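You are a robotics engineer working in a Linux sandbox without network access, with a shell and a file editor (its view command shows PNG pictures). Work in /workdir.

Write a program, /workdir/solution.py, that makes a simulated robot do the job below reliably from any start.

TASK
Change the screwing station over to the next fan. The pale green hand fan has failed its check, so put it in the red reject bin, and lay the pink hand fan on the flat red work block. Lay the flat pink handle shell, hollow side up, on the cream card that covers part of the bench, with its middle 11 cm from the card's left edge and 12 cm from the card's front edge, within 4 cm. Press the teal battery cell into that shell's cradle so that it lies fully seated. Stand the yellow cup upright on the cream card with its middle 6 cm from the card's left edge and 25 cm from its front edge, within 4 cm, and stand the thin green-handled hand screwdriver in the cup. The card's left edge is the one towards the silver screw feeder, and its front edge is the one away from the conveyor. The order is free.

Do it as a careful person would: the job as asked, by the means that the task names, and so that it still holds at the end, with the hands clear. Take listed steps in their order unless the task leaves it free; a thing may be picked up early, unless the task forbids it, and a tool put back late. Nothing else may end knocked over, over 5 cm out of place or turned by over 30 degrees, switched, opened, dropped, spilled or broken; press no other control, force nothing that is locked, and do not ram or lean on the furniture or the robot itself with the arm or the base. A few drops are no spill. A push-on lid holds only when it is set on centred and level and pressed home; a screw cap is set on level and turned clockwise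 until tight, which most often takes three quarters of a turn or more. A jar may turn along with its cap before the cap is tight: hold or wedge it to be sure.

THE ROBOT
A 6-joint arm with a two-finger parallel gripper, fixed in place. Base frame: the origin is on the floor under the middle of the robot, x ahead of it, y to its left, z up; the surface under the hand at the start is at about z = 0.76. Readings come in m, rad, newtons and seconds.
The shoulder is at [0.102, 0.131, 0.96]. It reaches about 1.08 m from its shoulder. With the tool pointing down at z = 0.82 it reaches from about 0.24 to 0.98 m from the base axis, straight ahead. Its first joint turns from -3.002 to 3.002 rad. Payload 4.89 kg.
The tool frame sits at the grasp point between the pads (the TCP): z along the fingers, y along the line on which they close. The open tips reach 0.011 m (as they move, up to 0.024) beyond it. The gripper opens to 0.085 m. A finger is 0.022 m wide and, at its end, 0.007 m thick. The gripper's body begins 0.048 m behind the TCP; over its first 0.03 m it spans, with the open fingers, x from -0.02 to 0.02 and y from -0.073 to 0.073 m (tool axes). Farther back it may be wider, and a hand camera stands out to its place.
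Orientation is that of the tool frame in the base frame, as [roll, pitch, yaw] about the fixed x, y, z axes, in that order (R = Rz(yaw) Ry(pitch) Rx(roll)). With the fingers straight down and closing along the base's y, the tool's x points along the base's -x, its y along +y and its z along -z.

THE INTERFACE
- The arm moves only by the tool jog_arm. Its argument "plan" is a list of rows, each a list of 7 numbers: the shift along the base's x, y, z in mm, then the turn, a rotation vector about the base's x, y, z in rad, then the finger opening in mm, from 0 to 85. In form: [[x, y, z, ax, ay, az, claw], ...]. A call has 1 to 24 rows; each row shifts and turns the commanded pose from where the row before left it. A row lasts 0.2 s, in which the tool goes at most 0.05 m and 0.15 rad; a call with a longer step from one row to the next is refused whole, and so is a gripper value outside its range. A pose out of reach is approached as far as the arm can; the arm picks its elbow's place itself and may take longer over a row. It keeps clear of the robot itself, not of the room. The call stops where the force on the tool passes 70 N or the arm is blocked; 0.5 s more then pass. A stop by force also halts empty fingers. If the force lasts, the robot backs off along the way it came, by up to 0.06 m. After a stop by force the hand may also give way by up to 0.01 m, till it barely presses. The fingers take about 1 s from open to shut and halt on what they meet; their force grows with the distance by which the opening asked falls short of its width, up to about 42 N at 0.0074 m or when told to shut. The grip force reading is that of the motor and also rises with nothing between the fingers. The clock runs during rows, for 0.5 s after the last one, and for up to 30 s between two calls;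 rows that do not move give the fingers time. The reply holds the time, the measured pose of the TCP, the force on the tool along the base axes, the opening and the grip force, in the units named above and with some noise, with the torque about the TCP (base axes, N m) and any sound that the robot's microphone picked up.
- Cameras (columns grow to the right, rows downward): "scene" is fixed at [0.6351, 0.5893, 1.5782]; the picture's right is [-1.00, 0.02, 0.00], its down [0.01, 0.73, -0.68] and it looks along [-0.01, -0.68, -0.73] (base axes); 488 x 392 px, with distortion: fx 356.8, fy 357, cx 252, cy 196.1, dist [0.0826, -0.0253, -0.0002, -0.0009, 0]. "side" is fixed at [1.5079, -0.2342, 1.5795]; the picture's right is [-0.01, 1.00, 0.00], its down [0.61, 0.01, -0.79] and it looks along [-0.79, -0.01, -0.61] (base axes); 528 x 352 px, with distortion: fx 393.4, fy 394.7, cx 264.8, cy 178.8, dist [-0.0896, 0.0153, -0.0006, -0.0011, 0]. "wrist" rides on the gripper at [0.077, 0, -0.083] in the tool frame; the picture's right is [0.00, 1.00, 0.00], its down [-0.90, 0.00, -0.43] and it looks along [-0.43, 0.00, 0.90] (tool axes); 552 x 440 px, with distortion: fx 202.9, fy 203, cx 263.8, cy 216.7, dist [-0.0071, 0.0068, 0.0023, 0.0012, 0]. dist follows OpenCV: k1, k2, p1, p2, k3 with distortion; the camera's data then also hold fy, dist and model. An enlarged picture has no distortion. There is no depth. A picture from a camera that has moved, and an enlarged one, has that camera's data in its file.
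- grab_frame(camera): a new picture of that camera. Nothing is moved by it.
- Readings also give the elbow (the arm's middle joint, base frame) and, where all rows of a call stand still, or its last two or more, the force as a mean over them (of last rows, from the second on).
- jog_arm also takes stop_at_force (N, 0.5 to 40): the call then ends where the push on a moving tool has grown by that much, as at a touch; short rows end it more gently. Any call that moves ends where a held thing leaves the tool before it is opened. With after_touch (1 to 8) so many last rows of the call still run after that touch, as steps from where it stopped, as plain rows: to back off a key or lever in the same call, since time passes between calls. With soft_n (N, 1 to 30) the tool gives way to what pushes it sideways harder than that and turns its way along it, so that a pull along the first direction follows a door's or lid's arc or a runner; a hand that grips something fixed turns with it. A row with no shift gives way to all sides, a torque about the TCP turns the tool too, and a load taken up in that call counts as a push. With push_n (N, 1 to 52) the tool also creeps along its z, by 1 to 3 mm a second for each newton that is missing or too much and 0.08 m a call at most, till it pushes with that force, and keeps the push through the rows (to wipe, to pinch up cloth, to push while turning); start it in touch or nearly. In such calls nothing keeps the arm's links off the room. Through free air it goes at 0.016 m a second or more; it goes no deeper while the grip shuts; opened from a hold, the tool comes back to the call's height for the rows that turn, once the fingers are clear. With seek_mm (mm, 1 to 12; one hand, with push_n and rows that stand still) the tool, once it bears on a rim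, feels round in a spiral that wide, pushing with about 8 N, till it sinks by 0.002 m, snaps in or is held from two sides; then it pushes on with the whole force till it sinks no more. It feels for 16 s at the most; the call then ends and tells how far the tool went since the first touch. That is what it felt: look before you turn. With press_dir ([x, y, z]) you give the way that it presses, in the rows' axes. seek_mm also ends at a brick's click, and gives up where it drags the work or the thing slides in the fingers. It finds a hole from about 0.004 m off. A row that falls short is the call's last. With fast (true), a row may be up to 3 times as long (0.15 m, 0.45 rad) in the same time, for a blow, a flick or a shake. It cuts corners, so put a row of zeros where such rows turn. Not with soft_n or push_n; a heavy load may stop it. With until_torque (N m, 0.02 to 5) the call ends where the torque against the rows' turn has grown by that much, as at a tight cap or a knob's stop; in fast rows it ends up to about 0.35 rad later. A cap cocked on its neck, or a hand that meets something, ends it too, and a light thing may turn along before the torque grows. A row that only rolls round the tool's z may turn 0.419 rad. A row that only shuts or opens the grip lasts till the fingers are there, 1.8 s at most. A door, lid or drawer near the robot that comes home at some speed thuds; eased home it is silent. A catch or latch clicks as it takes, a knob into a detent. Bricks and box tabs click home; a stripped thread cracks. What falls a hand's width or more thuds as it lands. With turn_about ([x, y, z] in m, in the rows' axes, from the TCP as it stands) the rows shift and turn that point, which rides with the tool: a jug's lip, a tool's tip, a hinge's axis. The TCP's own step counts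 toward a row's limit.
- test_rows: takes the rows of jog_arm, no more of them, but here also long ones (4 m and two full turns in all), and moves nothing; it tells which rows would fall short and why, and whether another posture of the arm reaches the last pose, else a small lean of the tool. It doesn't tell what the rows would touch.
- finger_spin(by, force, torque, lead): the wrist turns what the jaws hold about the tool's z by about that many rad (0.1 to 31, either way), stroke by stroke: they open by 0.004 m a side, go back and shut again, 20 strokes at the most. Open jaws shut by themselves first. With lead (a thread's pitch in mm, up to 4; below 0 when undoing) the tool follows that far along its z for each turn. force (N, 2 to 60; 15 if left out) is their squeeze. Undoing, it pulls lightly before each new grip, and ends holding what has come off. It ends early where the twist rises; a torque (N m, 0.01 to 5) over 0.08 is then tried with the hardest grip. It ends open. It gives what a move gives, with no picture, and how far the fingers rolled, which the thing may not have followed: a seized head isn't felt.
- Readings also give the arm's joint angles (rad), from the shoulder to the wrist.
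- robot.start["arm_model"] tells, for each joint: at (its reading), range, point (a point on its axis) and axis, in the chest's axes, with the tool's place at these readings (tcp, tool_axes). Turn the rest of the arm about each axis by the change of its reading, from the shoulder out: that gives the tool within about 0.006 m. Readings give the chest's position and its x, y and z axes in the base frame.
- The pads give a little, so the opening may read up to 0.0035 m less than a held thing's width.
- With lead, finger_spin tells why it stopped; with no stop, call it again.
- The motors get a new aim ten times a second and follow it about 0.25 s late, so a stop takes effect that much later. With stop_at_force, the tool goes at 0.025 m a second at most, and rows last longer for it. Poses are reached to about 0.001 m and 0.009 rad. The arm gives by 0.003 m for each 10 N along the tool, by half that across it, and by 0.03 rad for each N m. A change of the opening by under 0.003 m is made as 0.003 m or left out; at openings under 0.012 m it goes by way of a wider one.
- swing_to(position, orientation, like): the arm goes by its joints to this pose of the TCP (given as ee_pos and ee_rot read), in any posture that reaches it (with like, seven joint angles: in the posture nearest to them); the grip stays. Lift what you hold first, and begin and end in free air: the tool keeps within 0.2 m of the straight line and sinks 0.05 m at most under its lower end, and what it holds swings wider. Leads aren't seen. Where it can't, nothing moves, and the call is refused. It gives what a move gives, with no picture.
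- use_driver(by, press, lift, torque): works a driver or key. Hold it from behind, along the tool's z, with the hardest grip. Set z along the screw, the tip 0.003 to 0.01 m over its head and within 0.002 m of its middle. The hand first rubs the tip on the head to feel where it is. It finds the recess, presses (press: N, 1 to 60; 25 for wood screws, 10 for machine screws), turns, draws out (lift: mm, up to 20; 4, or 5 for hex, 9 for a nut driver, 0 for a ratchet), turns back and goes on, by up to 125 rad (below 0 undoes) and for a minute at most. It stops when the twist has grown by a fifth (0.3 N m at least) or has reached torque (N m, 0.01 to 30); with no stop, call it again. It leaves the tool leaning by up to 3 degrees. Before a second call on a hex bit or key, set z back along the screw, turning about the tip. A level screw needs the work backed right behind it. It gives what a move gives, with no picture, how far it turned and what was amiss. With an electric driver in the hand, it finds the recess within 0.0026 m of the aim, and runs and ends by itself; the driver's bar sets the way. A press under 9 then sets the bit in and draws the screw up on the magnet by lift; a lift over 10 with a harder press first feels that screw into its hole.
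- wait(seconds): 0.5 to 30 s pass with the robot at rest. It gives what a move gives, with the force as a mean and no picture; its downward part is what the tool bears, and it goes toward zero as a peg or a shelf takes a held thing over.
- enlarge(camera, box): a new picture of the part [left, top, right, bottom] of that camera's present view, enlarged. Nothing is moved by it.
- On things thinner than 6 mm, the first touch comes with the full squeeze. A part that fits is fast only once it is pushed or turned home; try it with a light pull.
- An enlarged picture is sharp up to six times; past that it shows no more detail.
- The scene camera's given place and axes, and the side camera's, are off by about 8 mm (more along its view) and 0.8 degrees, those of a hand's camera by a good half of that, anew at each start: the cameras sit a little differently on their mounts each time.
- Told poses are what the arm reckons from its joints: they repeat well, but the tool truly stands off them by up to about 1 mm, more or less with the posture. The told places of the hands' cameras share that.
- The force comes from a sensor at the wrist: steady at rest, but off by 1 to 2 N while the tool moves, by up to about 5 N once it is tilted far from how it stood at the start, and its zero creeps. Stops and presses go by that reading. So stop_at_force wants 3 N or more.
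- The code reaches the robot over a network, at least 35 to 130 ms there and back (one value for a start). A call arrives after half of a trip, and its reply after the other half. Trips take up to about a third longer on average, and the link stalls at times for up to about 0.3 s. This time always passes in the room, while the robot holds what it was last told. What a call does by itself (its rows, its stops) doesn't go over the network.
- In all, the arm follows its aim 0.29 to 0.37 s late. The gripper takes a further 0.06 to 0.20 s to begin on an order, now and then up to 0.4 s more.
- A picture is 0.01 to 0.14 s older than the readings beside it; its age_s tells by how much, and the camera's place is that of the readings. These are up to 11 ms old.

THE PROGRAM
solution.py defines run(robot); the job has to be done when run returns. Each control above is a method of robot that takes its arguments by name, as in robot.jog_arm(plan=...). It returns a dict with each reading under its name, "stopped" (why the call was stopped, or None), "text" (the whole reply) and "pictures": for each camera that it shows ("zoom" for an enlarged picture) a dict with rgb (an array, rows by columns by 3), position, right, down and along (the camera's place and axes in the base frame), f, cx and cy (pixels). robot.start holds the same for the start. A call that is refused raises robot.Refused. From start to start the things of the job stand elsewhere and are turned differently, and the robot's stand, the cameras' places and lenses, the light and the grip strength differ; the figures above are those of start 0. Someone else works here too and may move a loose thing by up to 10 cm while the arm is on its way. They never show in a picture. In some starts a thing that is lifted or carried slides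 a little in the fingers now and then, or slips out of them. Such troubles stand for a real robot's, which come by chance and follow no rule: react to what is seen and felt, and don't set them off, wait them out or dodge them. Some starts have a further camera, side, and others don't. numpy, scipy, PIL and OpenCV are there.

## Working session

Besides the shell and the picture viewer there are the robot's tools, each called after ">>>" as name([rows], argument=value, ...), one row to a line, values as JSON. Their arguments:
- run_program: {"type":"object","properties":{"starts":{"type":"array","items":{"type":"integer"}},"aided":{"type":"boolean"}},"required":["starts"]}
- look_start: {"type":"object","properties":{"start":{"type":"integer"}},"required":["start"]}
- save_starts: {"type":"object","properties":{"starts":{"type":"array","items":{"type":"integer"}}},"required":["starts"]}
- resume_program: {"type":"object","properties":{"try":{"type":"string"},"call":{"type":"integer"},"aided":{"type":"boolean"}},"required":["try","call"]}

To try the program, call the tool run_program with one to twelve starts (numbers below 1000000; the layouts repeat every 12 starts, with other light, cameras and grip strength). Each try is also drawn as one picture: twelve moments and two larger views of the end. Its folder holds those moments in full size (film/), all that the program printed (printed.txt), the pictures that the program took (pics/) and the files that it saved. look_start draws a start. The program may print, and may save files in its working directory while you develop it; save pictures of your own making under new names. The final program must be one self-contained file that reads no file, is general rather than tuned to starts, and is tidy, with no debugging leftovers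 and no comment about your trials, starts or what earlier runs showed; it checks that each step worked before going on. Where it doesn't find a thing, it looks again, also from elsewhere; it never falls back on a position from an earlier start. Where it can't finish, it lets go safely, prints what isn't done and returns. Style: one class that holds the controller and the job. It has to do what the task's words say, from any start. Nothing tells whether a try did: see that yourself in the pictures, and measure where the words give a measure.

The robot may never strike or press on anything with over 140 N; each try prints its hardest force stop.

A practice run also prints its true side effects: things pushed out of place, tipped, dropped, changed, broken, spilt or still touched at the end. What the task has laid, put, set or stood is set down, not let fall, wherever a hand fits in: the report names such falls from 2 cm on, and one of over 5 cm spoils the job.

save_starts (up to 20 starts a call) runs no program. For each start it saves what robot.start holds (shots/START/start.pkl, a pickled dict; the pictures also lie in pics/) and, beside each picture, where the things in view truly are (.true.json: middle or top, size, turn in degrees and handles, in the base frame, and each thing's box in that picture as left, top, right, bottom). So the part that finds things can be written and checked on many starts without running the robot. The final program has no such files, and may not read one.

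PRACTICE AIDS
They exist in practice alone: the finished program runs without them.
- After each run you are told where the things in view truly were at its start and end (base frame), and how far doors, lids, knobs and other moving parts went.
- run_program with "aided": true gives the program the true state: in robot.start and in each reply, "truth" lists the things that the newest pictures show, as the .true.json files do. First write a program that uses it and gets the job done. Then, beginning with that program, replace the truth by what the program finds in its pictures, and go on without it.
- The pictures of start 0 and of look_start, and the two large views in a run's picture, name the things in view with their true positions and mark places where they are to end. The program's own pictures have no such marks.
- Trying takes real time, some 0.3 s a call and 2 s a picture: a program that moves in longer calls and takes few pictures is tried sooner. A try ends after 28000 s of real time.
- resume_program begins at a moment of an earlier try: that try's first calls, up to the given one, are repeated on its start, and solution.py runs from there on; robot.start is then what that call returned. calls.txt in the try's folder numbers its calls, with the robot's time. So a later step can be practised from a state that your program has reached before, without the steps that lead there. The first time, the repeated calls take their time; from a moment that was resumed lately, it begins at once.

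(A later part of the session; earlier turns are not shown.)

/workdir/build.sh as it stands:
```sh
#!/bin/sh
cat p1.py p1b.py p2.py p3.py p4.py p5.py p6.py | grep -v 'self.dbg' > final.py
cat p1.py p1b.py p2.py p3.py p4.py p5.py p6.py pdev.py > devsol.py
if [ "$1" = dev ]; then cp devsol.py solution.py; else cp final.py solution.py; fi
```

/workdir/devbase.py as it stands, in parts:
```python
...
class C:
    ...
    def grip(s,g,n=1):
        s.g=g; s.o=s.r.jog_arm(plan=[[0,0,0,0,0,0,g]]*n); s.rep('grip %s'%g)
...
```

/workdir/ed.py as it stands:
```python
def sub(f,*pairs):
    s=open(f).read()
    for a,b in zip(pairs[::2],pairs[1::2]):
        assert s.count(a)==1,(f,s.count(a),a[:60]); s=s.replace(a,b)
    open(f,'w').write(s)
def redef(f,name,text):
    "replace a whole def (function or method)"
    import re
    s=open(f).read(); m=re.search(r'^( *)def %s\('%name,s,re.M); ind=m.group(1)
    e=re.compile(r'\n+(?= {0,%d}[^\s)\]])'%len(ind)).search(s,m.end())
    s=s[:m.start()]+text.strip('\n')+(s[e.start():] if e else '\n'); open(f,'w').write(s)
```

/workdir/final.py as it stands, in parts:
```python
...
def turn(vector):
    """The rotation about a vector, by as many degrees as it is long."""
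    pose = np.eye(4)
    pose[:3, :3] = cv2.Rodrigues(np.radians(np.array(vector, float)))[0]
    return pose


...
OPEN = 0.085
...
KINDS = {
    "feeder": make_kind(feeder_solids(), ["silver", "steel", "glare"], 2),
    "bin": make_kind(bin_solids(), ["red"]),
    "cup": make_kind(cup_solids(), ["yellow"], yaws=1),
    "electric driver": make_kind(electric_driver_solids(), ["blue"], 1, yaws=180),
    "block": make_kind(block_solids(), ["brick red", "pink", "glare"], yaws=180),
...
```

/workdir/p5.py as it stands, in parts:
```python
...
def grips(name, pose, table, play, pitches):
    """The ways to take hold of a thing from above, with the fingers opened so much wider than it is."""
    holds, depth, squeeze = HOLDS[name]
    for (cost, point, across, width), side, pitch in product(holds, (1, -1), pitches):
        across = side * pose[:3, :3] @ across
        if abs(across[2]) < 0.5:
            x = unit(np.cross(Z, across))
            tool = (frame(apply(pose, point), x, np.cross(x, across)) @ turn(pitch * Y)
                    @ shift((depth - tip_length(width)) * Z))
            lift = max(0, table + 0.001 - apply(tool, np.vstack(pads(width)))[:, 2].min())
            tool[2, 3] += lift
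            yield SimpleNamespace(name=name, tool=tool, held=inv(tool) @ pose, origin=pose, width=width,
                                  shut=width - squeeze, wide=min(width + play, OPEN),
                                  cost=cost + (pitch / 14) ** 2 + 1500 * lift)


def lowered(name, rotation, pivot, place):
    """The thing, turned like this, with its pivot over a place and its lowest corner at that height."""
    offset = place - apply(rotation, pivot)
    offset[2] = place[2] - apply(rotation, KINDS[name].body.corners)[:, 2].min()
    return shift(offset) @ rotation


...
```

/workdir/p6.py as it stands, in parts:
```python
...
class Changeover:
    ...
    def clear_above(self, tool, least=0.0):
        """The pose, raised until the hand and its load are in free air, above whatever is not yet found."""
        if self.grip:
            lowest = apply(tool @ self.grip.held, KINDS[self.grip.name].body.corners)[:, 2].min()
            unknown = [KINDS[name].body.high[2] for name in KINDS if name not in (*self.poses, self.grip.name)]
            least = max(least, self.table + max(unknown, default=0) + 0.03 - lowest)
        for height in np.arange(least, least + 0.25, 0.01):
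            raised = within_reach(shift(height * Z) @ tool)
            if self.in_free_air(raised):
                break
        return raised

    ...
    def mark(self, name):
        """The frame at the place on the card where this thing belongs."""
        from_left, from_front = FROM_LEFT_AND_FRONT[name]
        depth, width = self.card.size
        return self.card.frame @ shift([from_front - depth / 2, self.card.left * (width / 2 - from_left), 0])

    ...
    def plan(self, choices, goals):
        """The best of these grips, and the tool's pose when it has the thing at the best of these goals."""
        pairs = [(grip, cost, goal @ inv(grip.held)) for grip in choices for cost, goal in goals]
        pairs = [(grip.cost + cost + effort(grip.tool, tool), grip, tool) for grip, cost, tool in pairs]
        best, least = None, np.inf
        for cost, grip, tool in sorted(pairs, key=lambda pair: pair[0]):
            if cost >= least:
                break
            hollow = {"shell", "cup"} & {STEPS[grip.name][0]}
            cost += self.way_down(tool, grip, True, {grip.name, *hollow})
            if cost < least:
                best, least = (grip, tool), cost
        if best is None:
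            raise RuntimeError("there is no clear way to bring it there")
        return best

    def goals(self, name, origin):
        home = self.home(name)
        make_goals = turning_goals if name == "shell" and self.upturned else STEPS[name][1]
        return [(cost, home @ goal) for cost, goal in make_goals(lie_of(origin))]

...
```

```bash
cd /workdir && sed -n 290,350p p6.py; cat ts.py; cat px6.py; cat pdev.py; cat ed.py
```

```text
            edges = mask_edges(dark, nothing)

            def mount(values):
                return CAMERA @ shift(values[:3]) @ turn(values[3:])

            values = np.zeros(6)
            for spread in (0.03, 0.03, 0.3):
                values = fit_outline(view, edges, nothing, lambda trial: placed(inv(mount(trial)), fingers),
                                     values, [0.005] * 3 + [spread] * 3, 20)
            shape = silhouette(view, placed(inv(mount(values)), fingers))
            if dark[shape].mean() > 0.85 and dark[grow(shape, 4) & ~grow(shape, 2)].mean() < 0.6:
                self.camera = mount(values)
                return

    def touch_table(self):
        tool = arm_posture(self.card.bare + tip_length(0) * Z, -Z)[1]
        self.opening = 0.0
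        self.travel(shift(0.03 * Z) @ tool)
        self.set_fingers(0.0)
        if not self.lower(tool, 0.02):
            raise RuntimeError("the bench was not felt")
        self.table = self.tool[2, 3] - tip_length(0)
        self.rise()

    def survey(self):
        view = self.find_card()
        self.calibrate_camera()
        self.touch_table()
        view = posed(view, view.tool @ self.camera)
        self.card = measure_card(view, self.table)
        for name in KINDS:
            self.update(in_colours(view, self.card.white), name)
        self.forget("feeder")
        self.last_seen["feeder"] = apply(self.card.frame, [*(self.card.size * [0.2, 0.7]), 0])
        for name in KINDS:
            if name not in self.poses or self.scores[name] < 0.75:
                with suppress(LookupError):
                    self.locate(name)
        feeder = self.poses.get("feeder", self.card.frame @ shift(Y))
        self.card.left = np.sign((inv(self.card.frame) @ feeder)[1, 3])

    def mark(self, name):
        """The frame at the place on the card where this thing belongs."""
        from_left, from_front = FROM_LEFT_AND_FRONT[name]
        depth, width = self.card.size
        return self.card.frame @ shift([from_front - depth / 2, self.card.left * (width / 2 - from_left), 0])

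    def home(self, name):
        """The frame of what the thing goes into or onto."""
        home = STEPS[name][0]
        if home == "card":
            return self.mark(name)
        if home not in self.poses:
            self.locate(home)
        return self.poses[home]

    def on_shell(self, name):
        """Tell whether this is the battery, lying somewhere on or in the shell."""
        if name != "battery" or not {name, "shell"} <= self.poses.keys():
            return False
        return (abs(inv(self.poses["shell"]) @ self.poses[name])[:2, 3] < [0.06, 0.024]).all()
import sys; sys.argv+=['0','0','-46'][len(sys.argv)-1:]
from tp import *
for seed in range(24):
    J=Changeover.__new__(Changeover); J.table=.76; J.grip=None; J.upturned=True
    c,J.poses,mv=layout(seed,False); J.poses.pop('green fan'); J.poses['pink fan']=J.poses['block']@block_goals(np.eye(4))[30][1]
    J.card=SimpleNamespace(frame=shift(c)@turn(-45*Z)@shift([.015,-.07,0]),size=np.array([.435,.59]),left=1)
    n='shell'
    if seed%2: J.poses[n]=J.mark(n)@turn(15*seed*Z)
    t=arm_posture(J.poses[n][:3,3]+.17*Z,-Z)[1]; J.reading={'ee_pos':t[:3,3],'ee_rot':Rotation.from_matrix(t[:3,:3]).as_euler('xyz')}
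    t0=time.process_time(); g=J.choose_grip(n); t=J.plan([g],J.goals(n,g.origin))[1]
    d=lambda t:'lean %.0f dir %.0f roll %.0f'%(angle_between(t[:3,2],-Z),(heading(t[:3,2])-heading(t[:3,3]-SHOULDER)+180)%360-180,posture_of(t)[1])
    print(seed,J.poses[n][:2,3].round(2),d(g.tool),'x %.3f'%apply(inv(g.held),[0,0,.017])[0],'->',d(t),'z %.3f'%t[2,3],'tilt %.0f'%angle_between((t@g.held)[:3,2],Z),'%.1fs'%(time.process_time()-t0))
def _run(s):
    s.survey()
    for n in ('green fan','pink fan'): print(n,s.see_to(n))
    if s.poses['bin'][1,3]>.2: s.see_to('shell')
    s.locate('shell'); s.upturned=True
    try: s.pick('shell'); s.put()
    except s.mishaps: s.recover()
    s.robot.note('STAGED'); print(s.see_to('shell'),s.attempts)
Dev.run=_run


# ================= DEV ONLY
import pickle, time, traceback, copy
CAP=330
NAMES={'finished hand fan':'green fan','screwless hand fan':'pink fan','handle shell':'shell','battery cell':'battery','screw cup':'cup','small screwdriver':'screwdriver','reject bin':'bin','red work block':'block','electric screwdriver':'electric driver','screw feeder':'feeder'}
class Capped(Exception): pass
class Proxy:
    def __init__(s,r): s.r=r; s.start=r.start; s.Refused=r.Refused; s.log=[('start',{},s.pack(r.start))]; s.t=0; s.lines=[]; s.T={}; s.snap={}; s.job=None; s.H=None; s.louds=0
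    def pack(s,o):
        o=dict(o)
        if o.get('pictures'): o['pictures']={k:{**p,'rgb':cv2.imencode('.jpg',np.ascontiguousarray(p['rgb'],np.uint8)[...,::-1],[cv2.IMWRITE_JPEG_QUALITY,98,cv2.IMWRITE_JPEG_SAMPLING_FACTOR,cv2.IMWRITE_JPEG_SAMPLING_FACTOR_444])[1]} for k,p in o['pictures'].items()}
        return o
    def note(s,*a,loud=False):
        t='%3d %6.1f '%(len(s.log)-1,s.t)+' '.join(str(x) for x in a); s.lines.append(t)
        if loud:
            s.louds+=1
            if s.louds<5: print(t[:110])
    def __getattr__(s,k):
        def f(**a):
            if len(s.log)>CAP: raise Capped()
            o=getattr(s.r,k)(**a); s.log.append((k,a,s.pack(o))); s.t=o.get('time_s',s.t); g=s.job and s.job.grip
            if k=='jog_arm': s.note('   jog',len(a['plan']),{q:v for q,v in a.items() if q!='plan'} or '',o['ee_pos'],'F',o['wrist_force'],'g',round(a['plan'][-1][6],1),o['grip_width'],o['grip_force'],(o['stopped'] or '')[:50],'REACH' if any('out of reach' in q for q in o) else '')
            if o.get('heard'): s.note('HEARD',o['heard'])
            for t in o.get('truth') or []:
                if t['name'] in NAMES and 'centre' in t and (t['centre'][1]>-.7 or t['name']!='finished hand fan'):
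                    n=NAMES[t['name']]; d=norm(np.subtract(s.T.get(n,t['centre']),t['centre']))
                    if g and g.name==n and 'ee_pos' in o:
                        h=(np.subtract(t['centre'],o['ee_pos'])@Rotation.from_euler('xyz',o['ee_rot']).as_matrix()*1000).round(1)
                        s.note('   held',n,t['centre'],t['yaw'],t.get('tilt'),h,'SLID %s'%(h-s.H[1]).round(1) if s.H and s.H[0] is g and norm(h-s.H[1])>2 else ''); s.H=(g,h)
                    elif n not in s.T or d>.0015: s.note('   truth',n,t['centre'],t['yaw'],t.get('tilt'),'MOVED %.0f'%(1000*d) if d>.008 else '')
                    s.T[n]=t['centre']
            return o
        return f
def ps(p): return '(%.4f %.4f %.4f y%.1f p%.0f t%.0f)'%(*p[:3,3],heading(p[:3,0]),np.degrees(np.arcsin(np.clip(-p[2,0],-1,1))),angle_between(p[:3,2],Z))
class Dev(Changeover):
    def picture(s,points=None):
        v=super().picture(points)
        s.robot.snap[len(s.robot.log)-1]=copy.deepcopy({**{k:q for k,q in vars(s).items() if k not in('robot','lens','reading')},'what':'pic','reading':{k:q for k,q in s.reading.items() if k!='pictures'}})
        return v
    def update(s,view,name,wanted=False,leeway=0.0):
        old=s.poses.get(name); r=super().update(view,name,wanted,leeway); new=s.poses.get(name)
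        if new is not old or wanted: s.robot.note('  see' if not wanted else '  SEE',name,r,'LOST' if new is None else ps(new)+' %.2f'%s.scores[name]+(' kept' if new is old else '' if old is None else ' d%.1f'%(1000*norm((new-old)[:3,3]))))
        return r
    def check_load(s):
        h=s.grip.held; s.dbg=''; r=super().check_load(); d=s.grip.held@inv(h)
        s.robot.note('  load',s.grip.name,r,(1000*d[:3,3]).round(1),round(np.degrees(np.arctan2(d[0,2],d[0,0])),1),s.dbg)
        return r
    def plan(s,c,g):
        t=time.process_time(); r=super().plan(c,g); s.robot.note('  plan',r[0].name,'grip',ps(r[0].tool),'%.1f'%r[0].cost,'put',ps(r[1]),'thing',ps(r[1]@r[0].held),'%.1fs'%(time.process_time()-t)); return r
    def calibrate_camera(s):
        super().calibrate_camera(); d=inv(CAMERA)@s.camera; s.robot.note('camera',(d[:3,3]*1000).round(1),(Rotation.from_matrix(d[:3,:3]).as_rotvec()*1000).round(1))
    def survey(s): super().survey(); s.robot.note('table',round(s.table,4),'marks',ps(s.mark('shell')),ps(s.mark('cup')),s.card.size)
    def is_done(s,n):
        r=super().is_done(n); s.robot.note('is_done',n,r); return r
    def still_there(s,n):
        r=super().still_there(n); s.robot.note('  still',n,r); return r
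    def find_at_cup(s,roll):
        s.dbg=''; r=super().find_at_cup(roll); s.robot.note('find_at_cup',r,s.dbg); return r
    def recover(s):
        s.robot.note('TROUBLE',traceback.format_exc().strip().split('\n')[-1].split(': ',1)[-1],loud=True); return super().recover()
for _n in('pick','put','let_go','locate','press_battery'):
    def _w(s,*a,_n=_n):
        s.robot.note(_n,*[x for x in a if isinstance(x,str)]); return getattr(Changeover,_n)(s,*a)
    setattr(Dev,_n,_w)
def run(robot,save=True):
    if 'wrist' not in (robot.start.get('pictures') or {}):
        robot.start['pictures']={c:robot.grab_frame(camera=c)['pictures'][c] for c in('scene','wrist')}
    p=Proxy(robot)
    try: p.job=Dev(p); p.job.run()
    except Capped: print('CAPPED')
    except Exception: p.note('CRASH',traceback.format_exc()); print(traceback.format_exc()[-400:])
    p.note('end cpu %.0f'%time.process_time())
    if save: pickle.dump(p.log,open('log.pkl','wb')); pickle.dump(p.snap,open('snap.pkl','wb')); open('notes.txt','w').write('\n'.join(p.lines)+'\n')
    return p
def sub(f,*pairs):
    s=open(f).read()
    for a,b in zip(pairs[::2],pairs[1::2]):
        assert s.count(a)==1,(f,s.count(a),a[:60]); s=s.replace(a,b)
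    open(f,'w').write(s)
def redef(f,name,text):
    "replace a whole def (function or method)"
    import re
    s=open(f).read(); m=re.search(r'^( *)def %s\('%name,s,re.M); ind=m.group(1)
    e=re.compile(r'\n+(?= {0,%d}[^\s)\]])'%len(ind)).search(s,m.end())
    s=s[:m.start()]+text.strip('\n')+(s[e.start():] if e else '\n'); open(f,'w').write(s)
```

```bash
cd /workdir && cat p1.py p1b.py p2.py
```

```text
"""Change the screwing station over to the next fan.

Every thing is a few convex solids and a colour. It is found by fitting the
outline of those solids to the wrist camera's pictures, and the same solids
serve to choose grips and paths that keep clear of everything else.
Poses are 4 x 4 matrices, lengths are in m and angles in degrees.
"""
from contextlib import suppress
from functools import lru_cache
from itertools import product
from types import SimpleNamespace

import cv2
import numpy as np
from numpy.linalg import inv, norm
from scipy import ndimage
from scipy.spatial import ConvexHull, cKDTree
from scipy.spatial.transform import Rotation

X, Y, Z = np.eye(3)


# ---------------------------------------------------------------- geometry

def shift(offset):
    pose = np.eye(4)
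    pose[:3, 3] = offset
    return pose


def turn(vector):
    """The rotation about a vector, by as many degrees as it is long."""
    pose = np.eye(4)
    pose[:3, :3] = cv2.Rodrigues(np.radians(np.array(vector, float)))[0]
    return pose


def about(point, vector):
    return shift(point) @ turn(vector) @ shift(-point)


def frame(origin, x, z):
    return np.vstack([np.column_stack([x, np.cross(z, x), z, origin]), [0, 0, 0, 1]])


def apply(pose, points):
    return np.asarray(points) @ pose[:3, :3].T + pose[:3, 3]


def placed(pose, solids):
    return [apply(pose, solid) for solid in solids]


def unit(vectors):
    return vectors / (norm(vectors, axis=-1, keepdims=True) + 1e-12)


def heading(vector):
    return np.degrees(np.arctan2(vector[1], vector[0]))


def angle_between(a, b):
    return np.degrees(np.arccos(np.clip(unit(a) @ unit(b), -1, 1)))


def swing(a, b):
    """The shortest rotation vector that takes one direction to another."""
    return unit(np.cross(a, b) + 1e-9 * X) * angle_between(a, b)


def box(x, y, z):
    return np.array(list(product(x, y, z)), float)


def rounded(axis, levels, centres=((0, 0, 0),), sides=16):
    """The corners of a solid made of circles: (place along the axis, radius) at each centre."""
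    angles = np.linspace(0, 2 * np.pi, sides, endpoint=False)[:, None]
    ring = np.cos(angles) * np.roll(axis, 1) + np.sin(angles) * np.roll(axis, 2)
    return np.vstack([centre + place * axis + radius * ring
                      for centre in np.array(centres, float) for place, radius in levels])


def make_body(solids):
    """Convex solids, with points along their edges and the planes of their faces."""
    hulls = [ConvexHull(solid) for solid in solids]
    points = [hull.points[hull.vertices] for hull in hulls]
    for hull in hulls:
        for face, corner in product(range(len(hull.simplices)), range(3)):
            other = hull.neighbors[face, corner]
            if other > face and hull.equations[face, :3] @ hull.equations[other, :3] < 0.999:
                a, b = hull.points[np.delete(hull.simplices[face], corner)]
                points.append(np.linspace(a, b, int(norm(a - b) / 0.007) + 2)[1:-1])
    planes = [np.unique(hull.equations.round(5), axis=0) for hull in hulls]
    corners = np.vstack(solids)
    return SimpleNamespace(solids=solids, corners=corners, points=np.vstack(points),
                           low=corners.min(0), high=corners.max(0), planes=np.vstack(planes),
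                           starts=np.cumsum([0] + [len(part) for part in planes[:-1]]))


def clearance(body, pose, other, other_pose, enough=0.03):
    """The gap between two bodies, up to what is enough; below zero where they overlap."""
    gap = enough
    ours, theirs = apply(pose, body.corners), apply(other_pose, other.corners)
    if max(*(ours.min(0) - theirs.max(0)), *(theirs.min(0) - ours.max(0))) > enough:
        return gap
    for a, b, relative in ((body, other, inv(other_pose) @ pose), (other, body, inv(pose) @ other_pose)):
        points = apply(relative, a.points)
        points = points[((points > b.low - enough) & (points < b.high + enough)).all(1)]
        if len(points):
            beyond = points @ b.planes[:, :3].T + b.planes[:, 3]
            gap = min(gap, np.maximum.reduceat(beyond, b.starts, axis=1).min())
    return gap

# ---------------------------------------------------------------- the hand

OPEN = 0.085
CAMERA = shift([0.077, 0, -0.0821]) @ turn(-25.5 * Y) @ turn(90 * Z)


def tip_length(opening):
    """How far the finger tips reach beyond the tool's origin."""
    return np.sqrt(0.0571 ** 2 - (opening / 2 - 0.006) ** 2) - 0.033


def pads(opening):
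    tip, inner = tip_length(opening), opening / 2
    centres = box([-0.007, 0.007], [0], [tip - 0.004, tip - 0.0335])
    pad = rounded(Y, [(inner, 0.004), (inner + 0.0065, 0.004)], centres, sides=12)
    return [pad, pad * [1, -1, 1]]


def hand_solids(opening):
    """Pads, finger links, palm, wrist, camera and the box opposite it, in the tool's frame."""
    tip, inner = tip_length(opening), opening / 2
    knuckle = (0, 0.058 + 0.08 * opening, -0.066 - 0.29 * opening)
    finger = [box([-0.0075, 0.0075], [inner + 0.006, inner + 0.0135], [tip - 0.045, tip - 0.005]),
              rounded(X, [(-0.0135, 0.006), (0.0135, 0.006)],
                      [knuckle, (0, inner + 0.027, tip - 0.051), (0, inner + 0.01, tip - 0.04)], 8),
              rounded(X, [(-0.0195, 0.006), (0.0195, 0.006)],
                      [(0, 0.0127, -0.08), (0, inner + 0.007, tip - 0.045)], 8)]
    camera = [(x, y, z) for y in (-0.013, 0.013) for x, z in
              [(0.035, -0.13), (0.099, -0.108), (0.089, -0.085), (0.066, -0.095)]]
    return [*pads(opening), *finger, *(part * [1, -1, 1] for part in finger),
            np.vstack([box([-0.016, 0.016], [-0.02, 0.02], [-0.0505]),
                       box([-0.02, 0.02], [-0.042, 0.042], [-0.085, -0.105])]),
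            rounded(Z, [(-0.105, 0.038), (-0.24, 0.05)], sides=12),
            box([-0.055, -0.032], [-0.02, 0.02], [-0.123, -0.085]), np.array(camera)]


# ---------------------------------------------------------------- the things
# Each has its origin under its middle, on the surface that it rests on.

FAN_HINGE = np.array([0.048, 0, 0.02])


def fan_solids(fold):
    """A fan on the narrow side of its handle, with its head towards x."""
    handle = rounded(Z, [(0, 0.012), (0.04, 0.012)], [(-0.0445, 0, 0), (0.0455, 0, 0)])
    head = rounded(Y, [(-0.031, 0.027), (0.031, 0.029)], [(0.089, 0, 0.02)])
    return [handle, apply(about(FAN_HINGE, -fold * Z), head)]


def shell_solids():
    body = rounded(Z, [(0, 0.003), (0.012, 0.005)], box([-0.0545, 0.044], [-0.015, 0.015], [0]), 8)
    lug = rounded(Y, [(0.009, 0.007), (0.0185, 0.007)], [(0.0525, 0, 0.007)], 8)
    return [body, lug, lug * [1, -1, 1]]


def battery_solids():
    return [rounded(X, [(-0.0325, 0.009), (0.0325, 0.009)], [0.009 * Z])]


def cup_solids():
    return [rounded(Z, [(0, 0.029), (0.1, 0.0365)], sides=24)]


def screwdriver_solids():
    return [rounded(X, [(-0.0775, 0.005), (-0.031, 0.005)], [0.0045 * Z], 12),
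            rounded(X, [(-0.031, 0.0015), (0.0775, 0.0015)], [0.0045 * Z], 6)]


def bin_solids():
    """Two sides, the back, the low front and the floor."""
    length, width = [-0.1175, 0.1175], [-0.074, 0.074]
    side = box(length, [0.069, 0.074], [0, 0.125])
    return [side, side * [1, -1, 1], box([-0.1175, -0.104], width, [0, 0.125]),
            box([0.111, 0.1175], width, [0, 0.062]), box(length, width, [0, 0.004])]


def block_solids():
    return [box([-0.066, 0.066], [-0.0745, 0.0745], [0, 0.03])]


def feeder_solids():
    """The housing, and room for the rail on its low front."""
    width = [-0.06, 0.06]
    return [box([-0.09, 0.09], width, [0, 0.1]), box([-0.09, 0], width, [0, 0.155]),
            np.vstack([box([0, 0.025], width, [0, 0.155]), box([0.09], [-0.025, 0.025], [0, 0.13])])]


def electric_driver_solids():
    """The body, and room on either side for its bit, its cord and its start lever."""
    return [rounded(X, [(-0.085, 0.017), (0, 0.021), (0.085, 0.017)], [0.019 * Z], 8),
            np.vstack([box([-0.18, 0.18], [0], [0, 0.02]), box([-0.06, 0.06], [-0.034, 0.034], [0, 0.03])])]


def resting_poses(corners, weight, downs):
    """How a thing with its weight at this point settles when laid with these sides down."""
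    faces = ConvexHull(corners - weight).equations
    nearest = [faces[np.where(faces[:, :3] @ down > 0.9, faces[:, 3], -1).argmax()] for down in downs]
    turns = [turn(swing(face[:3], -Z)) for face in nearest]
    return [shift(-apply(pose, corners)[:, 2].min() * Z) @ pose for pose in turns]


def make_kind(solids, colours, coloured_solids=None, yaws=360, rests=()):
    """A thing: its body, its main and further colours, and the ways that it may lie."""
    body, shown = make_body(solids), make_body(solids[:coloured_solids])
    return SimpleNamespace(body=body, colours=colours, shown=shown.solids,
                           middle=(shown.low + shown.high) / 2, length=max(shown.high - shown.low),
                           around=box(*np.c_[body.low - 0.015, body.high + 0.015]),
                           dots=shown.points[::len(shown.points) // 100 + 1],
                           yaws=range(0, yaws, 15), rests=[np.eye(4), *rests])


def fan_kind(fold, *colours):
    solids = fan_solids(fold)
    weight = (solids[0].mean(0) + solids[1].mean(0)) / 2
    rests = resting_poses(np.vstack(solids), weight, [-Z, Z, -Y, Y])
    return make_kind(solids, [*colours, "glare", "trim grey"], rests=rests)


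# From tall to flat, so that each is known before it can hide another.
KINDS = {
    "feeder": make_kind(feeder_solids(), ["silver", "steel", "glare"], 2),
    "bin": make_kind(bin_solids(), ["red"]),
    "cup": make_kind(cup_solids(), ["yellow"], yaws=1),
    "electric driver": make_kind(electric_driver_solids(), ["blue"], 1, yaws=180),
    "block": make_kind(block_solids(), ["brick red", "pink", "glare"], yaws=180),
    "green fan": fan_kind(0, "pale green", "green shade", "green sheen"),
    "pink fan": fan_kind(40, "pink"),
    "battery": make_kind(battery_solids(), ["teal", "teal shade"], yaws=180),
    "screwdriver": make_kind(screwdriver_solids(), ["green"], 1, yaws=180),
    "shell": make_kind(shell_solids(), ["pink", "glare"]),
}

# ---------------------------------------------------------------- pictures

def project(view, points):
    local = apply(view.inverse, points)
    return view.centre + view.f * local[..., :2] / np.maximum(local[..., 2:], 0.004)


def on_plane(view, pixels, height):
    """Where the rays through these pixels meet a level plane."""
    flat = (np.asarray(pixels, float) - view.centre) / view.f
    rays = np.c_[flat, np.ones(len(flat))] @ view.pose[:3, :3].T
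    eye = view.pose[:3, 3]
    return eye + rays * ((height - eye[2]) / np.minimum(rays[:, 2:], -0.05))


def posed(view, pose):
    """The same picture, taken to be seen from this camera pose."""
    return SimpleNamespace(**{**vars(view), "pose": pose, "inverse": inv(pose)})


def make_view(picture):
    """A picture without distortion, with its camera's stated pose."""
    rgba = cv2.cvtColor(np.ascontiguousarray(picture["rgb"], np.uint8), cv2.COLOR_RGB2RGBA)
    f, cx, cy = picture["f"], picture["cx"], picture["cy"]
    if picture.get("dist") is not None:
        lens = np.array([[f, 0, cx], [0, picture.get("fy", f), cy], [0, 0, 1]])
        plain = np.array([[f, 0, cx], [0, f, cy], [0, 0, 1]])
        rgba = cv2.undistort(rgba, lens, np.array(picture["dist"], float), None, plain)
    pose = shift(picture["position"])
    axes = np.column_stack([picture["right"], picture["down"], picture["along"]])
    pose[:3, :3] = Rotation.from_matrix(axes).as_matrix()
    view = SimpleNamespace(rgb=rgba[..., :3].copy(), hidden=rgba[..., 3] < 255,
                           f=f, centre=np.array([cx, cy]) - 0.5)
    return posed(view, pose)


def silhouette(view, solids):
    canvas = np.zeros(view.hidden.shape, np.uint8)
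    for solid in solids:
        if apply(view.inverse, solid)[:, 2].max() > 0.02:
            corners = np.clip(project(view, solid), -8000, 8000)
            cv2.fillConvexPoly(canvas, cv2.convexHull(np.int32(corners * 4)), 1, shift=2)
    return canvas > 0


def grow(mask, pixels):
    size = 2 * int(round(pixels)) + 1
    return cv2.dilate(np.uint8(mask), np.ones((size, size))) > 0


def sample(image, pixels, outside):
    return ndimage.map_coordinates(image, [pixels[..., 1], pixels[..., 0]], order=0, cval=outside)


def mask_edges(mask, hidden):
    """The visible edge points of a mask and their outward normals."""
    rows, columns = np.nonzero(mask & grow(~mask, 1) & ~grow(hidden, 2))
    soft = cv2.GaussianBlur(np.float32(mask), (0, 0), 1.5)
    slopes = [cv2.Sobel(soft, -1, 1, 0)[rows, columns], cv2.Sobel(soft, -1, 0, 1)[rows, columns]]
    normals = -unit(np.column_stack(slopes))
    return np.c_[columns, rows] + 0.5 * normals, normals


def outline(view, solids, hidden):
    """Points on the solids' visible outline: two corners, the share between them, the normal."""
    pixels = project(view, np.vstack(solids))
    bounds = np.cumsum([0] + [len(solid) for solid in solids])
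    rings = [a + cv2.convexHull(np.float32(pixels[a:b]), returnPoints=False).ravel()
             for a, b in zip(bounds, bounds[1:])]
    first, second = np.concatenate(rings), np.concatenate([np.roll(r, -1) for r in rings])
    sides = pixels[second] - pixels[first]
    normals = unit(sides[:, ::-1] * [1, -1])
    walked = np.r_[0, np.cumsum(norm(sides, axis=1))]
    steps = np.interp(np.linspace(0, walked[-1], 400, endpoint=False), walked, range(len(walked)))
    side, share = np.int64(steps), (steps % 1)[:, None]
    points = pixels[first[side]] + share * sides[side]
    beyond = points @ normals.T - (normals * pixels[first]).sum(1)
    starts = np.cumsum([0] + [len(ring) for ring in rings[:-1]])
    covered = np.maximum.reduceat(beyond, starts, axis=1).min(1) < -0.3
    keep = ~covered & (sample(np.uint8(hidden), points, 1) == 0)
    return first[side[keep]], second[side[keep]], share[keep], normals[side[keep]]


def fit_outline(view, edges, hidden, build, guess, spread, rounds=12):
    """Adjust build's parameters until its outline lies on the edges; spread is how far each may be off."""
    places, normals = edges
    guess, spread = np.array(guess, float), np.array(spread, float)
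    values = guess.copy()
    tree = cKDTree(np.c_[places, 25 * normals])
    for tolerance in np.geomspace(25, 1, rounds):
        first, second, share, facing = outline(view, build(values), hidden)
        if len(first) < 10:
            break
        trials = [values, *(values + np.diag(spread / 500))]
        corners = project(view, np.array([np.vstack(build(trial)) for trial in trials]))
        points = corners[:, first] * (1 - share) + corners[:, second] * share
        gap, nearest = tree.query(np.c_[points[0], 25 * facing])
        errors = ((points - places[nearest]) * facing).sum(2)
        weights = 1 / (1 + (errors[0] / tolerance) ** 2) / (1 + (gap / (6 + 3 * tolerance)) ** 4)
        slopes = (errors[1:] - errors[0]) * 500
        stiffness = 10 * tolerance ** 2
        values -= spread * np.linalg.solve(
            (slopes * weights) @ slopes.T + stiffness * np.eye(len(values)),
            (slopes * weights) @ errors[0] + stiffness * (values - guess) / spread)
    return values
```

```bash
cd /workdir && cat p3.py p4.py
```

```text
# ---------------------------------------------------------------- finding things
# Ranges of log(red / green) and log(blue / green), with the card as white, and a least brightness.

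COLOURS = {
    "cream": ((-0.06, 0.07), (-0.09, 0.05), 70),
    "silver": ((-0.14, 0.03), (0.075, 0.6), 0),
    "steel": ((-0.06, 0.12), (-0.08, 0.075), 50),
    "pale green": ((-0.36, -0.07), (-0.16, 0.0), 100),
    "green shade": ((-0.3, 0.1), (-0.2, -0.025), 45),
    "green sheen": ((-0.3, -0.06), (0.0, 0.1), 185),
    "pink": ((0.055, 0.45), (0.0, 0.2), 45),
    "teal": ((-5, -0.62), (-0.09, 0.13), 85),
    "teal shade": ((-5, -0.42), (-0.12, 0.15), 15),
    "green": ((-5, -0.45), (-0.7, -0.12), 20),
    "blue": ((-5, -0.6), (0.14, 0.45), 30),
    "yellow": ((-0.02, 0.45), (-4, -0.25), 25),
    "red": ((0.45, 4), (-0.06, 0.3), 20),
    "deep red": ((0.95, 4), (-0.25, 0.3), 15),
    "brick red": ((0.12, 0.9), (-0.35, -0.01), 20),
    "glare": ((-0.3, 0.1), (0.05, 0.25), 205),
    "trim grey": ((-0.25, 0.05), (0.08, 0.3), 95),
}


def in_colours(view, white):
    """The view with a mask for each of the colours."""
    smooth = cv2.GaussianBlur(np.float32(view.rgb), (0, 0), 0.8) * np.float32(white[1] / white)
    red, green, blue = np.log(cv2.split(smooth + 4))
    tints = cv2.merge([red - green, blue - green, smooth.max(2)])
    view.masks = {name: cv2.medianBlur(cv2.inRange(tints, (a, c, least), (b, d, 999)), 3) > 0
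                  for name, ((a, b), (c, d), least) in COLOURS.items()}
    view.masks["red"] |= view.masks["deep red"]
    view.masks["glare"] |= cv2.medianBlur(view.rgb.max(2), 3) > 249
    return view


def pixels_per_metre(view, point):
    return view.f / max(apply(view.inverse, point)[2], 0.05)


def small_parts(mask, area):
    _, labels, stats, _ = cv2.connectedComponentsWithStats(np.uint8(mask), connectivity=4)
    return mask & (stats[:, cv2.CC_STAT_AREA] < area)[labels]


def largest_part(mask):
    labels, _ = ndimage.label(mask)
    return labels == 1 + np.bincount(labels.ravel(), minlength=2)[1:].argmax()


def mask_of(view, kind, hidden, size):
    """The pixels that may show a thing so many pixels long, with its glare, trim and holes."""
    main, *further = (view.masks[colour] & ~hidden for colour in kind.colours)
    mask = np.any([main, *(small_parts(part, 0.3 * size ** 2) for part in further)], axis=0)
    if further:
        mask = ~grow(~grow(mask, 1 + size / 150), 1 + size / 150)
    count, labels = cv2.connectedComponents(np.uint8(mask))
    mask &= (ndimage.mean(main, labels, range(count)) > 0.15)[labels]
    return mask | small_parts(ndimage.binary_fill_holes(mask) & ~mask, 0.2 * size ** 2)


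def likeness(view, kind, mask, hidden, pose):
    """From 0 to 1: how well the thing at this pose fills the mask and ends where the mask does."""
    shape = silhouette(view, placed(pose, kind.shown))
    seen = shape & ~hidden
    around = grow(shape, 2 + 0.2 * np.sqrt(shape.sum())) & mask & ~hidden
    if (seen & view.masks[kind.colours[0]]).sum() < max(0.22 * seen.sum(), 15):
        return 0.0
    return (seen & grow(mask, 1)).sum() / (seen | around).sum()


def share_in_view(view, kind, hidden, pose):
    return 1 - sample(np.float32(hidden), project(view, apply(pose, kind.dots)), 1).mean()


def rough_poses(view, kind, blob, hidden, spot, support):
    """The few resting poses near a spot that cover a blob best."""
    size = kind.length * pixels_per_metre(view, spot)
    reward = np.where(grow(blob, 0.03 * size), 1, np.where(hidden, 0, -1))
    reward = cv2.GaussianBlur(np.float32(reward), (0, 0), 0.5 + 0.02 * size)
    steps = np.linspace(-0.3, 0.3, 9) * kind.length
    found = []
    for rest in kind.rests:
        ring = []
        for yaw in kind.yaws:
            pose = turn(yaw * Z) @ rest
            places = spot - apply(pose, kind.middle) + box(steps, steps, [0])
            places[:, 2] = support(places)
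            scores = sample(reward, project(view, apply(pose, kind.dots) + places[:, None]), 0).mean(1)
            ring.append((scores.max(), shift(places[scores.argmax()]) @ pose))
        peaks = ndimage.maximum_filter1d([score for score, _ in ring], 5, mode="wrap")
        found += [entry for entry, peak in zip(ring, peaks) if entry[0] >= peak]
    found.sort(key=lambda entry: -entry[0])
    return [pose for score, pose in found[:3 + len(kind.rests)] if score > max(0.1, found[0][0] - 0.25)]


def refine(view, kind, edges, hidden, pose):
    """Slide and turn a resting thing until its outline fits."""
    middle = apply(pose, kind.middle)

    def moved(values):
        return shift([*values[:2], 0]) @ about(middle, values[2] * Z) @ pose

    return moved(fit_outline(view, edges, hidden, lambda values: placed(moved(values), kind.shown),
                             np.zeros(3), [0.05, 0.05, 30]))


def tip_first(view, pose):
    """The screwdriver's pose, turned to the end of its handle from which a thin line runs."""
    if abs(pose[2, 0]) > 0.5:
        return pose
    grey = view.rgb.max(2)
    width = 2 * int(0.006 * pixels_per_metre(view, pose[:3, 3])) + 3
    lines = cv2.dilate(cv2.absdiff(grey, cv2.medianBlur(grey, width)), np.ones((width // 2 + 1,) * 2))
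    lines = np.where(view.hidden, -1.0, lines)

    def contrast(way):
        shaft = apply(way, np.linspace([-0.022, 0, 0.0045], [0.05, 0, 0.0045], 20))
        values = sample(lines, project(view, shaft), -1)
        return np.median([15, 15, *values[values >= 0]])

    return max(pose, pose @ about(KINDS["screwdriver"].middle, 180 * Z), key=contrast)


def shows_ribs(view, pose):
    """Tell whether the shell shows the ribs of its hollow side rather than its smooth back."""
    lines = box(np.arange(-0.046, 0.04, 0.0004), [-0.0135, 0.0135], [0.009])
    grey = sample(view.rgb[..., 1] + 1.0, project(view, apply(pose, lines)), 1).reshape(-1, 2)
    detail = abs(np.log(grey / ndimage.median_filter(grey, (21, 1))))
    return np.sort(detail, axis=0)[-8:].mean() > 0.09


def detect(view, kind, mask, hidden, table, support, allowed, poses):
    """The pose, of those given and those that the mask suggests, that fits best, and its score."""
    main = mask & view.masks[kind.colours[0]]
    size = kind.length * view.f / (view.pose[2, 3] - table)
    count, labels, _, centres = cv2.connectedComponentsWithStats(
        np.uint8(grow(~grow(~mask, 0.02 * size), 0.1 * size)))
    for label, spot in zip(range(1, count), on_plane(view, centres[1:], table + kind.middle[2])):
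        area = silhouette(view, placed(shift(spot - kind.middle), kind.shown)).sum()
        if allowed(spot) and main[labels == label].sum() > max(0.12 * area, 15):
            poses = poses + rough_poses(view, kind, mask, hidden, spot, support)
    edges = mask_edges(mask, hidden)
    best = None, 0.0
    for pose in poses if len(edges[0]) > 10 else []:
        if apply(pose, kind.body.corners)[:, 2].min() < table - 0.004:
            continue
        pose = refine(view, kind, edges, hidden, pose)
        share = share_in_view(view, kind, hidden, pose)
        score = likeness(view, kind, mask, hidden, pose) - 0.4 * (1 - share)
        if score > best[1] and allowed(apply(pose, kind.middle)):
            best = pose, score
    return best


# ---------------------------------------------------------------- the card

CELL = 0.005
GRID = np.dstack([*np.mgrid[-1.2:1.3:CELL, -1.3:1.3:CELL], np.zeros((500, 520))])


def from_above(view, image, height):
    """A picture laid out on the cells of a level plane."""
    pixels = np.clip(project(view, GRID + height * Z), -9, 9999)
    return cv2.remap(np.float32(image), np.float32(pixels), None, cv2.INTER_LINEAR)


def pale_spots(view, height):
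    """The middles of the three brightest wide patches within reach."""
    red, green, blue = cv2.split(np.float32(view.rgb))
    warmth = from_above(view, (2 * np.minimum(red, green) - blue / 2) * ~view.hidden, height)
    warmth = cv2.erode(cv2.medianBlur(warmth, 5), np.ones((19, 19))) * (norm(GRID, axis=2) < 1.05)
    for _ in range(3):
        spot = GRID[ndimage.maximum_position(warmth)]
        yield spot + height * Z
        warmth *= norm(GRID - spot, axis=2) > 0.3


def measure_card(view, height):
    """The card: its colour, a bare place on it, its size and a frame at its middle.

    The frame's x points to the conveyor. None where there is no card.
    """
    spot = next(pale_spots(view, height))
    patch = silhouette(view, [spot + box([-0.04, 0.04], [-0.04, 0.04], [0])]) & ~view.hidden
    if not patch.any():
        return None
    white = np.median(view.rgb[patch], axis=0) + 0.5
    masks = in_colours(view, white).masks
    pale = masks["cream"] & (view.rgb[..., 1] > 0.6 * white[1])
    cream = from_above(view, pale, height) > 0.5
    labels, count = ndimage.label(grow(~grow(~grow(cream, 1), 8), 7))
    if not count:
        return None
    card = labels == 1 + np.bincount(labels.ravel())[1:].argmax()
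    card = (labels > 0) & ndimage.binary_propagation(card, mask=grow(labels > 0, 2))
    middle, size, yaw = cv2.minAreaRect(np.float32(GRID[card][:, :2]))
    belt = GRID[from_above(view, masks["green"] & ~view.hidden, height) > 0.5]
    ways = [(shift([*middle, height]) @ turn((yaw + 90 * k) * Z), np.roll(size, k)) for k in range(4)]
    belts = [(abs(apply(inv(pose), belt)[:, :2] - [size[0] / 2 + 0.12, 0]) < 0.12).all(1).sum()
             for pose, size in ways]
    pose, size = ways[np.argmax(belts)]
    room = ndimage.distance_transform_edt(cream & card) * CELL
    bare = GRID[ndimage.maximum_position(room * (norm(GRID, axis=2) < 0.92))] + height * Z
    rim = grow(card, 3) & ~card
    whole = (from_above(view, ~view.hidden, height)[rim].mean() > 0.85 and min(size) > 0.28
             and max(belts) > 100 and card.sum() * CELL ** 2 > 0.7 * size[0] * size[1])
    return SimpleNamespace(white=view.rgb[pale].mean(0), frame=pose, size=size, bare=bare,
                           whole=whole, left=1)
```

```bash
cd /workdir && export OMP_NUM_THREADS=1 && mkdir -p bak021 && cp p[1-6]*.py bak021/ && python - <<'E'
from ed import *
sub('p5.py','''            yield SimpleNamespace(name=name, tool=tool, held=inv(tool) @ pose, origin=pose, width=width,
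                                  shut=width - squeeze, wide=min(width + play, OPEN),
''','''            yield SimpleNamespace(name=name, tool=tool, held=inv(tool) @ pose, origin=pose, point=point,
                                  width=width, shut=width - squeeze, wide=min(width + play, OPEN),
''')
sub('p6.py','''        """The best of these grips, and the tool's pose when it has the thing at the best of these goals."""
        pairs = [(grip, cost, goal @ inv(grip.held)) for grip in choices for cost, goal in goals]
''','''        """The best of these grips, and the tool's pose when it has the thing at the best of these goals.

        What is stood on end has to be held by its upper half, so that it comes free of the fingers.
        """
        pairs = [(grip, cost, goal @ inv(grip.held)) for grip in choices for cost, goal in goals
                 if abs(goal[2, 0]) < 0.8 or goal[2, 0] * grip.point[0] > 0]
''')
E
./build.sh dev; cat tp.py | head -30; python ts.py
```

```text
from final import *
import sys,time
D=[((.615,-.587),(.786,.142),(.528,-.206),(.678,-.032)),((.615,-.587),(.947,.106),(.451,-.104),(.699,-.043)),((.651,-.622),(1.008,.243),(.452,-.406),(.733,-.12)),((.58,-.551),(.877,.218),(.473,-.234),(.678,-.06)),((.615,-.587),(.885,.148),(.423,-.219),(.722,-.1)),((.615,-.587),(.97,.249),(.357,-.242),(.729,-.088)),((.615,-.587),(1.02,.2),(.319,-.327),(.67,-.057)),((.58,-.551),(.922,.176),(.366,-.383),(.636,-.004)),((.58,-.551),(.892,.271),(.474,-.176),(.679,-.03)),((.58,-.551),(.967,.178),(.442,-.095),(.71,-.048)),((.615,-.657),(1.015,.074),(.542,-.318),(.711,-.127)),((.651,-.551),(1.001,.152),(.551,-.061),(.745,-.035))]
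D=np.array(D); R=turn(-45*Z)[:2,:2]; rel=(D[:,1:]-D[:,:1])@R; lo,hi=rel.min(0)-.02,rel.max(0)+.02
def layout(seed,move=False,gap=.008):
    rng=np.random.default_rng(seed)
    c=np.r_[np.array([.615,-.587])+R@[rng.choice([-.05,0,.05]),rng.choice([-.05,0,0,0,.05])],.76]
    P={'feeder':shift(c+[.35,.201,0])@turn(135*Z),'electric driver':shift(c+[-.073,.19,0])@turn(50*Z),'block':shift(c+[.233,.375,0])@turn(48*Z),'green fan':shift(c+[.232,.373,.03])@turn(-135*Z),
       'pink fan':shift(c+[.07,.102,0])@turn(-57*Z)@KINDS['pink fan'].rests[1],'battery':shift(c+[-.014,.393,0])@turn(133*Z),'screwdriver':shift(c+[.065,.345,0])@turn(SD*Z)}
    ok=lambda k,p:all(clearance(KINDS[k].body,shift(.0*Z)@p,KINDS[o].body,P[o])>gap for o in P if o!=k)
    for i,k in enumerate(('bin','shell','cup')):
        while 1:
            p=shift(c+np.r_[R@rng.uniform(lo[i],hi[i]),0])@turn(rng.uniform(0,360)*Z)
            if ok(k,p) and norm(p[:2,3])<1.07: P[k]=p; break
    mv=''
    if move:
        k=mv=rng.choice(['shell','battery','cup','screwdriver','pink fan'])
        while 1:
            p=shift(turn(rng.uniform(0,360)*Z)[:3,0]*rng.uniform(.04,.1))@P[k]@turn(rng.uniform(-20,20)*Z)
            if ok(k,p): P[k]=p; break
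    return c,P,mv
SD=float(sys.argv[3]) if len(sys.argv)>3 else -136
if __name__=='__main__':
  print(lo.round(2).tolist(),hi.round(2).tolist())
  for seed in range(int(sys.argv[1]),int(sys.argv[2])):
    J=Changeover.__new__(Changeover); J.table=.76; J.grip=None; J.upturned=False
    c,J.poses,mv=layout(seed,True)
    J.card=SimpleNamespace(frame=shift(c)@turn(-45*Z)@shift([.015,-.07,0]),size=np.array([.435,.59]),left=1)
    for n in STEPS:
        t=arm_posture(J.poses[n][:3,3]+.17*Z,-Z)[1]; J.reading={'ee_pos':t[:3,3],'ee_rot':Rotation.from_matrix(t[:3,:3]).as_euler('xyz')}
0 [ 0.53 -0.31] lean 43 dir -171 roll -13 x 0.030 -> lean 65 dir -7 roll -2 z 0.853 tilt 108 0.7s
1 [ 0.64 -0.45] lean 0 dir 38 roll -18 x 0.000 -> lean 0 dir 38 roll -63 z 0.784 tilt 0 0.4s
2 [ 0.55 -0.24] lean 43 dir 98 roll 44 x -0.030 -> lean 65 dir -7 roll -2 z 0.851 tilt 108 0.6s
3 [ 0.64 -0.52] lean 0 dir 42 roll -52 x 0.000 -> lean 0 dir 42 roll -67 z 0.784 tilt 0 0.3s
4 [ 0.55 -0.1 ] lean 43 dir -155 roll -23 x -0.030 -> lean 65 dir 9 roll -12 z 0.851 tilt 108 0.5s
5 [ 0.71 -0.45] lean 43 dir 67 roll 90 x -0.030 -> lean 65 dir 9 roll -12 z 0.851 tilt 108 0.4s
6 [ 0.46 -0.17] lean 43 dir -117 roll -53 x 0.030 -> lean 65 dir -7 roll -2 z 0.853 tilt 108 0.5s
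7 [ 0.67 -0.48] lean 43 dir 101 roll 50 x -0.030 -> lean 65 dir -7 roll -2 z 0.851 tilt 108 0.5s
8 [ 0.36 -0.36] lean 43 dir -141 roll -33 x -0.030 -> lean 65 dir -7 roll -2 z 0.851 tilt 108 0.7s
9 [ 0.67 -0.41] lean 43 dir 126 roll 28 x -0.030 -> lean 65 dir 9 roll -12 z 0.851 tilt 108 0.5s
10 [ 0.43 -0.34] lean 43 dir 115 roll 30 x 0.030 -> lean 65 dir 9 roll -12 z 0.853 tilt 108 0.5s
11 [ 0.57 -0.45] lean 43 dir 162 roll 4 x -0.030 -> lean 65 dir -4 roll -5 z 0.851 tilt 108 0.3s
12 [ 0.35 -0.29] lean 43 dir 111 roll 28 x 0.030 -> lean 65 dir -7 roll -2 z 0.853 tilt 108 0.6s
13 [ 0.71 -0.45] lean 0 dir 35 roll -14 x 0.000 -> lean 0 dir 35 roll -59 z 0.784 tilt 0 0.1s
14 [ 0.48 -0.18] lean 43 dir 123 roll 23 x 0.030 -> lean 65 dir 8 roll -12 z 0.853 tilt 108 0.4s
15 [ 0.67 -0.48] lean 0 dir 38 roll -48 x 0.000 -> lean 0 dir 38 roll -63 z 0.784 tilt 0 0.3s
16 [ 0.35 -0.38] lean 43 dir -173 roll -13 x 0.030 -> lean 65 dir -7 roll -2 z 0.853 tilt 108 0.5s
17 [ 0.71 -0.45] lean 43 dir 67 roll 90 x 0.030 -> lean 65 dir 9 roll -12 z 0.853 tilt 108 0.5s
18 [ 0.57 -0.34] lean 0 dir 31 roll 85 x -0.030 -> lean 0 dir 36 roll 89 z 0.784 tilt 0 0.2s
19 [ 0.64 -0.45] lean 43 dir 101 roll 49 x 0.030 -> lean 65 dir -7 roll -2 z 0.853 tilt 108 0.4s
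20 [ 0.36 -0.37] lean 43 dir 92 roll 45 x -0.030 -> lean 65 dir -7 roll -2 z 0.851 tilt 108 0.4s
21 [ 0.6  -0.41] lean 43 dir 130 roll 24 x 0.030 -> lean 65 dir -8 roll -2 z 0.853 tilt 108 0.4s
22 [ 0.42 -0.44] lean 43 dir 75 roll 68 x 0.030 -> lean 65 dir -7 roll -2 z 0.853 tilt 108 0.4s
23 [ 0.6  -0.41] lean 43 dir 158 roll 6 x 0.030 -> lean 65 dir -8 roll -2 z 0.853 tilt 108 0.2s
```

```bash
cd /workdir && export OMP_NUM_THREADS=1 && python - <<'E'
from ed import *
redef('p5.py','turning_goals','''
def turning_goals(lie):
    """An upturned shell stood on end, past upright, so that it tips over onto the mark.

    Where the hand cannot lean far enough for that, the shell is first laid crosswise on the mark.
    """
    on_end = [lowered("shell", turn(way * 108 * Y) @ lie, KINDS["shell"].middle, -0.04 * way * X)
              for way in (1, -1)]
    return [*((0, turn(yaw * Z) @ pose) for yaw, pose in product(range(0, 360, 20), on_end)),
            *((50, turn(yaw * Z) @ lie) for yaw in (-90, 90))]
''')
E
./build.sh dev; sed 's/turn(15\*seed\*Z)/turn(90*seed*Z)/' ts.py > ts2.py; python ts2.py | awk 'NR%2==0 || NR==19'
```

```text
1 [ 0.64 -0.45] lean 43 dir 86 roll 64 x -0.030 -> lean 65 dir -7 roll -2 z 0.851 tilt 108 0.3s
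3 [ 0.64 -0.52] lean 43 dir 90 roll 61 x 0.030 -> lean 65 dir -3 roll -4 z 0.853 tilt 108 0.3s
5 [ 0.71 -0.45] lean 43 dir 83 roll 70 x -0.030 -> lean 65 dir 9 roll -12 z 0.851 tilt 108 0.3s
7 [ 0.67 -0.48] lean 43 dir 86 roll 66 x 0.030 -> lean 65 dir -7 roll -2 z 0.853 tilt 108 0.3s
9 [ 0.67 -0.41] lean 43 dir 82 roll 69 x -0.030 -> lean 65 dir 9 roll -12 z 0.851 tilt 108 0.3s
11 [ 0.57 -0.45] lean 43 dir 90 roll 58 x 0.030 -> lean 65 dir -4 roll -5 z 0.853 tilt 108 0.3s
13 [ 0.71 -0.45] lean 43 dir 83 roll 70 x -0.030 -> lean 65 dir 9 roll -12 z 0.851 tilt 108 0.3s
15 [ 0.67 -0.48] lean 43 dir 86 roll 66 x 0.030 -> lean 65 dir -7 roll -2 z 0.853 tilt 108 0.3s
17 [ 0.71 -0.45] lean 43 dir 83 roll 70 x -0.030 -> lean 65 dir 9 roll -12 z 0.851 tilt 108 0.2s
18 [ 0.57 -0.34] lean 0 dir 31 roll 85 x -0.030 -> lean 0 dir 36 roll 89 z 0.784 tilt 0 0.1s
19 [ 0.64 -0.45] lean 43 dir 86 roll 64 x 0.030 -> lean 65 dir -7 roll -2 z 0.853 tilt 108 0.2s
21 [ 0.6  -0.41] lean 43 dir 86 roll 62 x -0.030 -> lean 65 dir -8 roll -2 z 0.851 tilt 108 0.3s
23 [ 0.6  -0.41] lean 43 dir 86 roll 62 x 0.030 -> lean 65 dir -8 roll -2 z 0.853 tilt 108 0.3s
```

```bash
cd /workdir && export OMP_NUM_THREADS=1 && ./build.sh dev && tail -3 solution.py && awk 'length>110{print FILENAME": "FNR": "length}' final.py; wc -l final.py; time python fake.py 0 | tail -5
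```

```text
    p.note('end cpu %.0f'%time.process_time())
    if save: pickle.dump(p.log,open('log.pkl','wb')); pickle.dump(p.snap,open('snap.pkl','wb')); open('notes.txt','w').write('\n'.join(p.lines)+'\n')
    return p
final.py: 832: 111
1397 final.py
Not done: the shell is not in its place (card); it does not stay where it was put.
Not done: the battery is not in its place (shell); nor is the shell.
0 252  293.8 end cpu 43 [' 22   28.4 table 0.76 marks (0.6371 -0.4526 0.7600 y-45.0 p-0 t0) (0.7644 -0.5092 0.7600 y-45.0 p-0 t0) [0.43133515 0.57982761]']
real	0m42.192s
user	0m42.446s
sys	0m1.006s
```

```bash
cd /workdir && export OMP_NUM_THREADS=1 && python - <<'E'
from ed import *
sub('p6.py','''            unknown = [KINDS[name].body.high[2] for name in KINDS if name not in (*self.poses, self.grip.name)]
''','''            unknown = [KINDS[name].body.high[2] for name in KINDS.keys() - {*self.poses, self.grip.name}]
''')
E
./build.sh dev;  awk 'length>110{print FILENAME": "FNR": "length}' final.py
```

```text
(no output)
```

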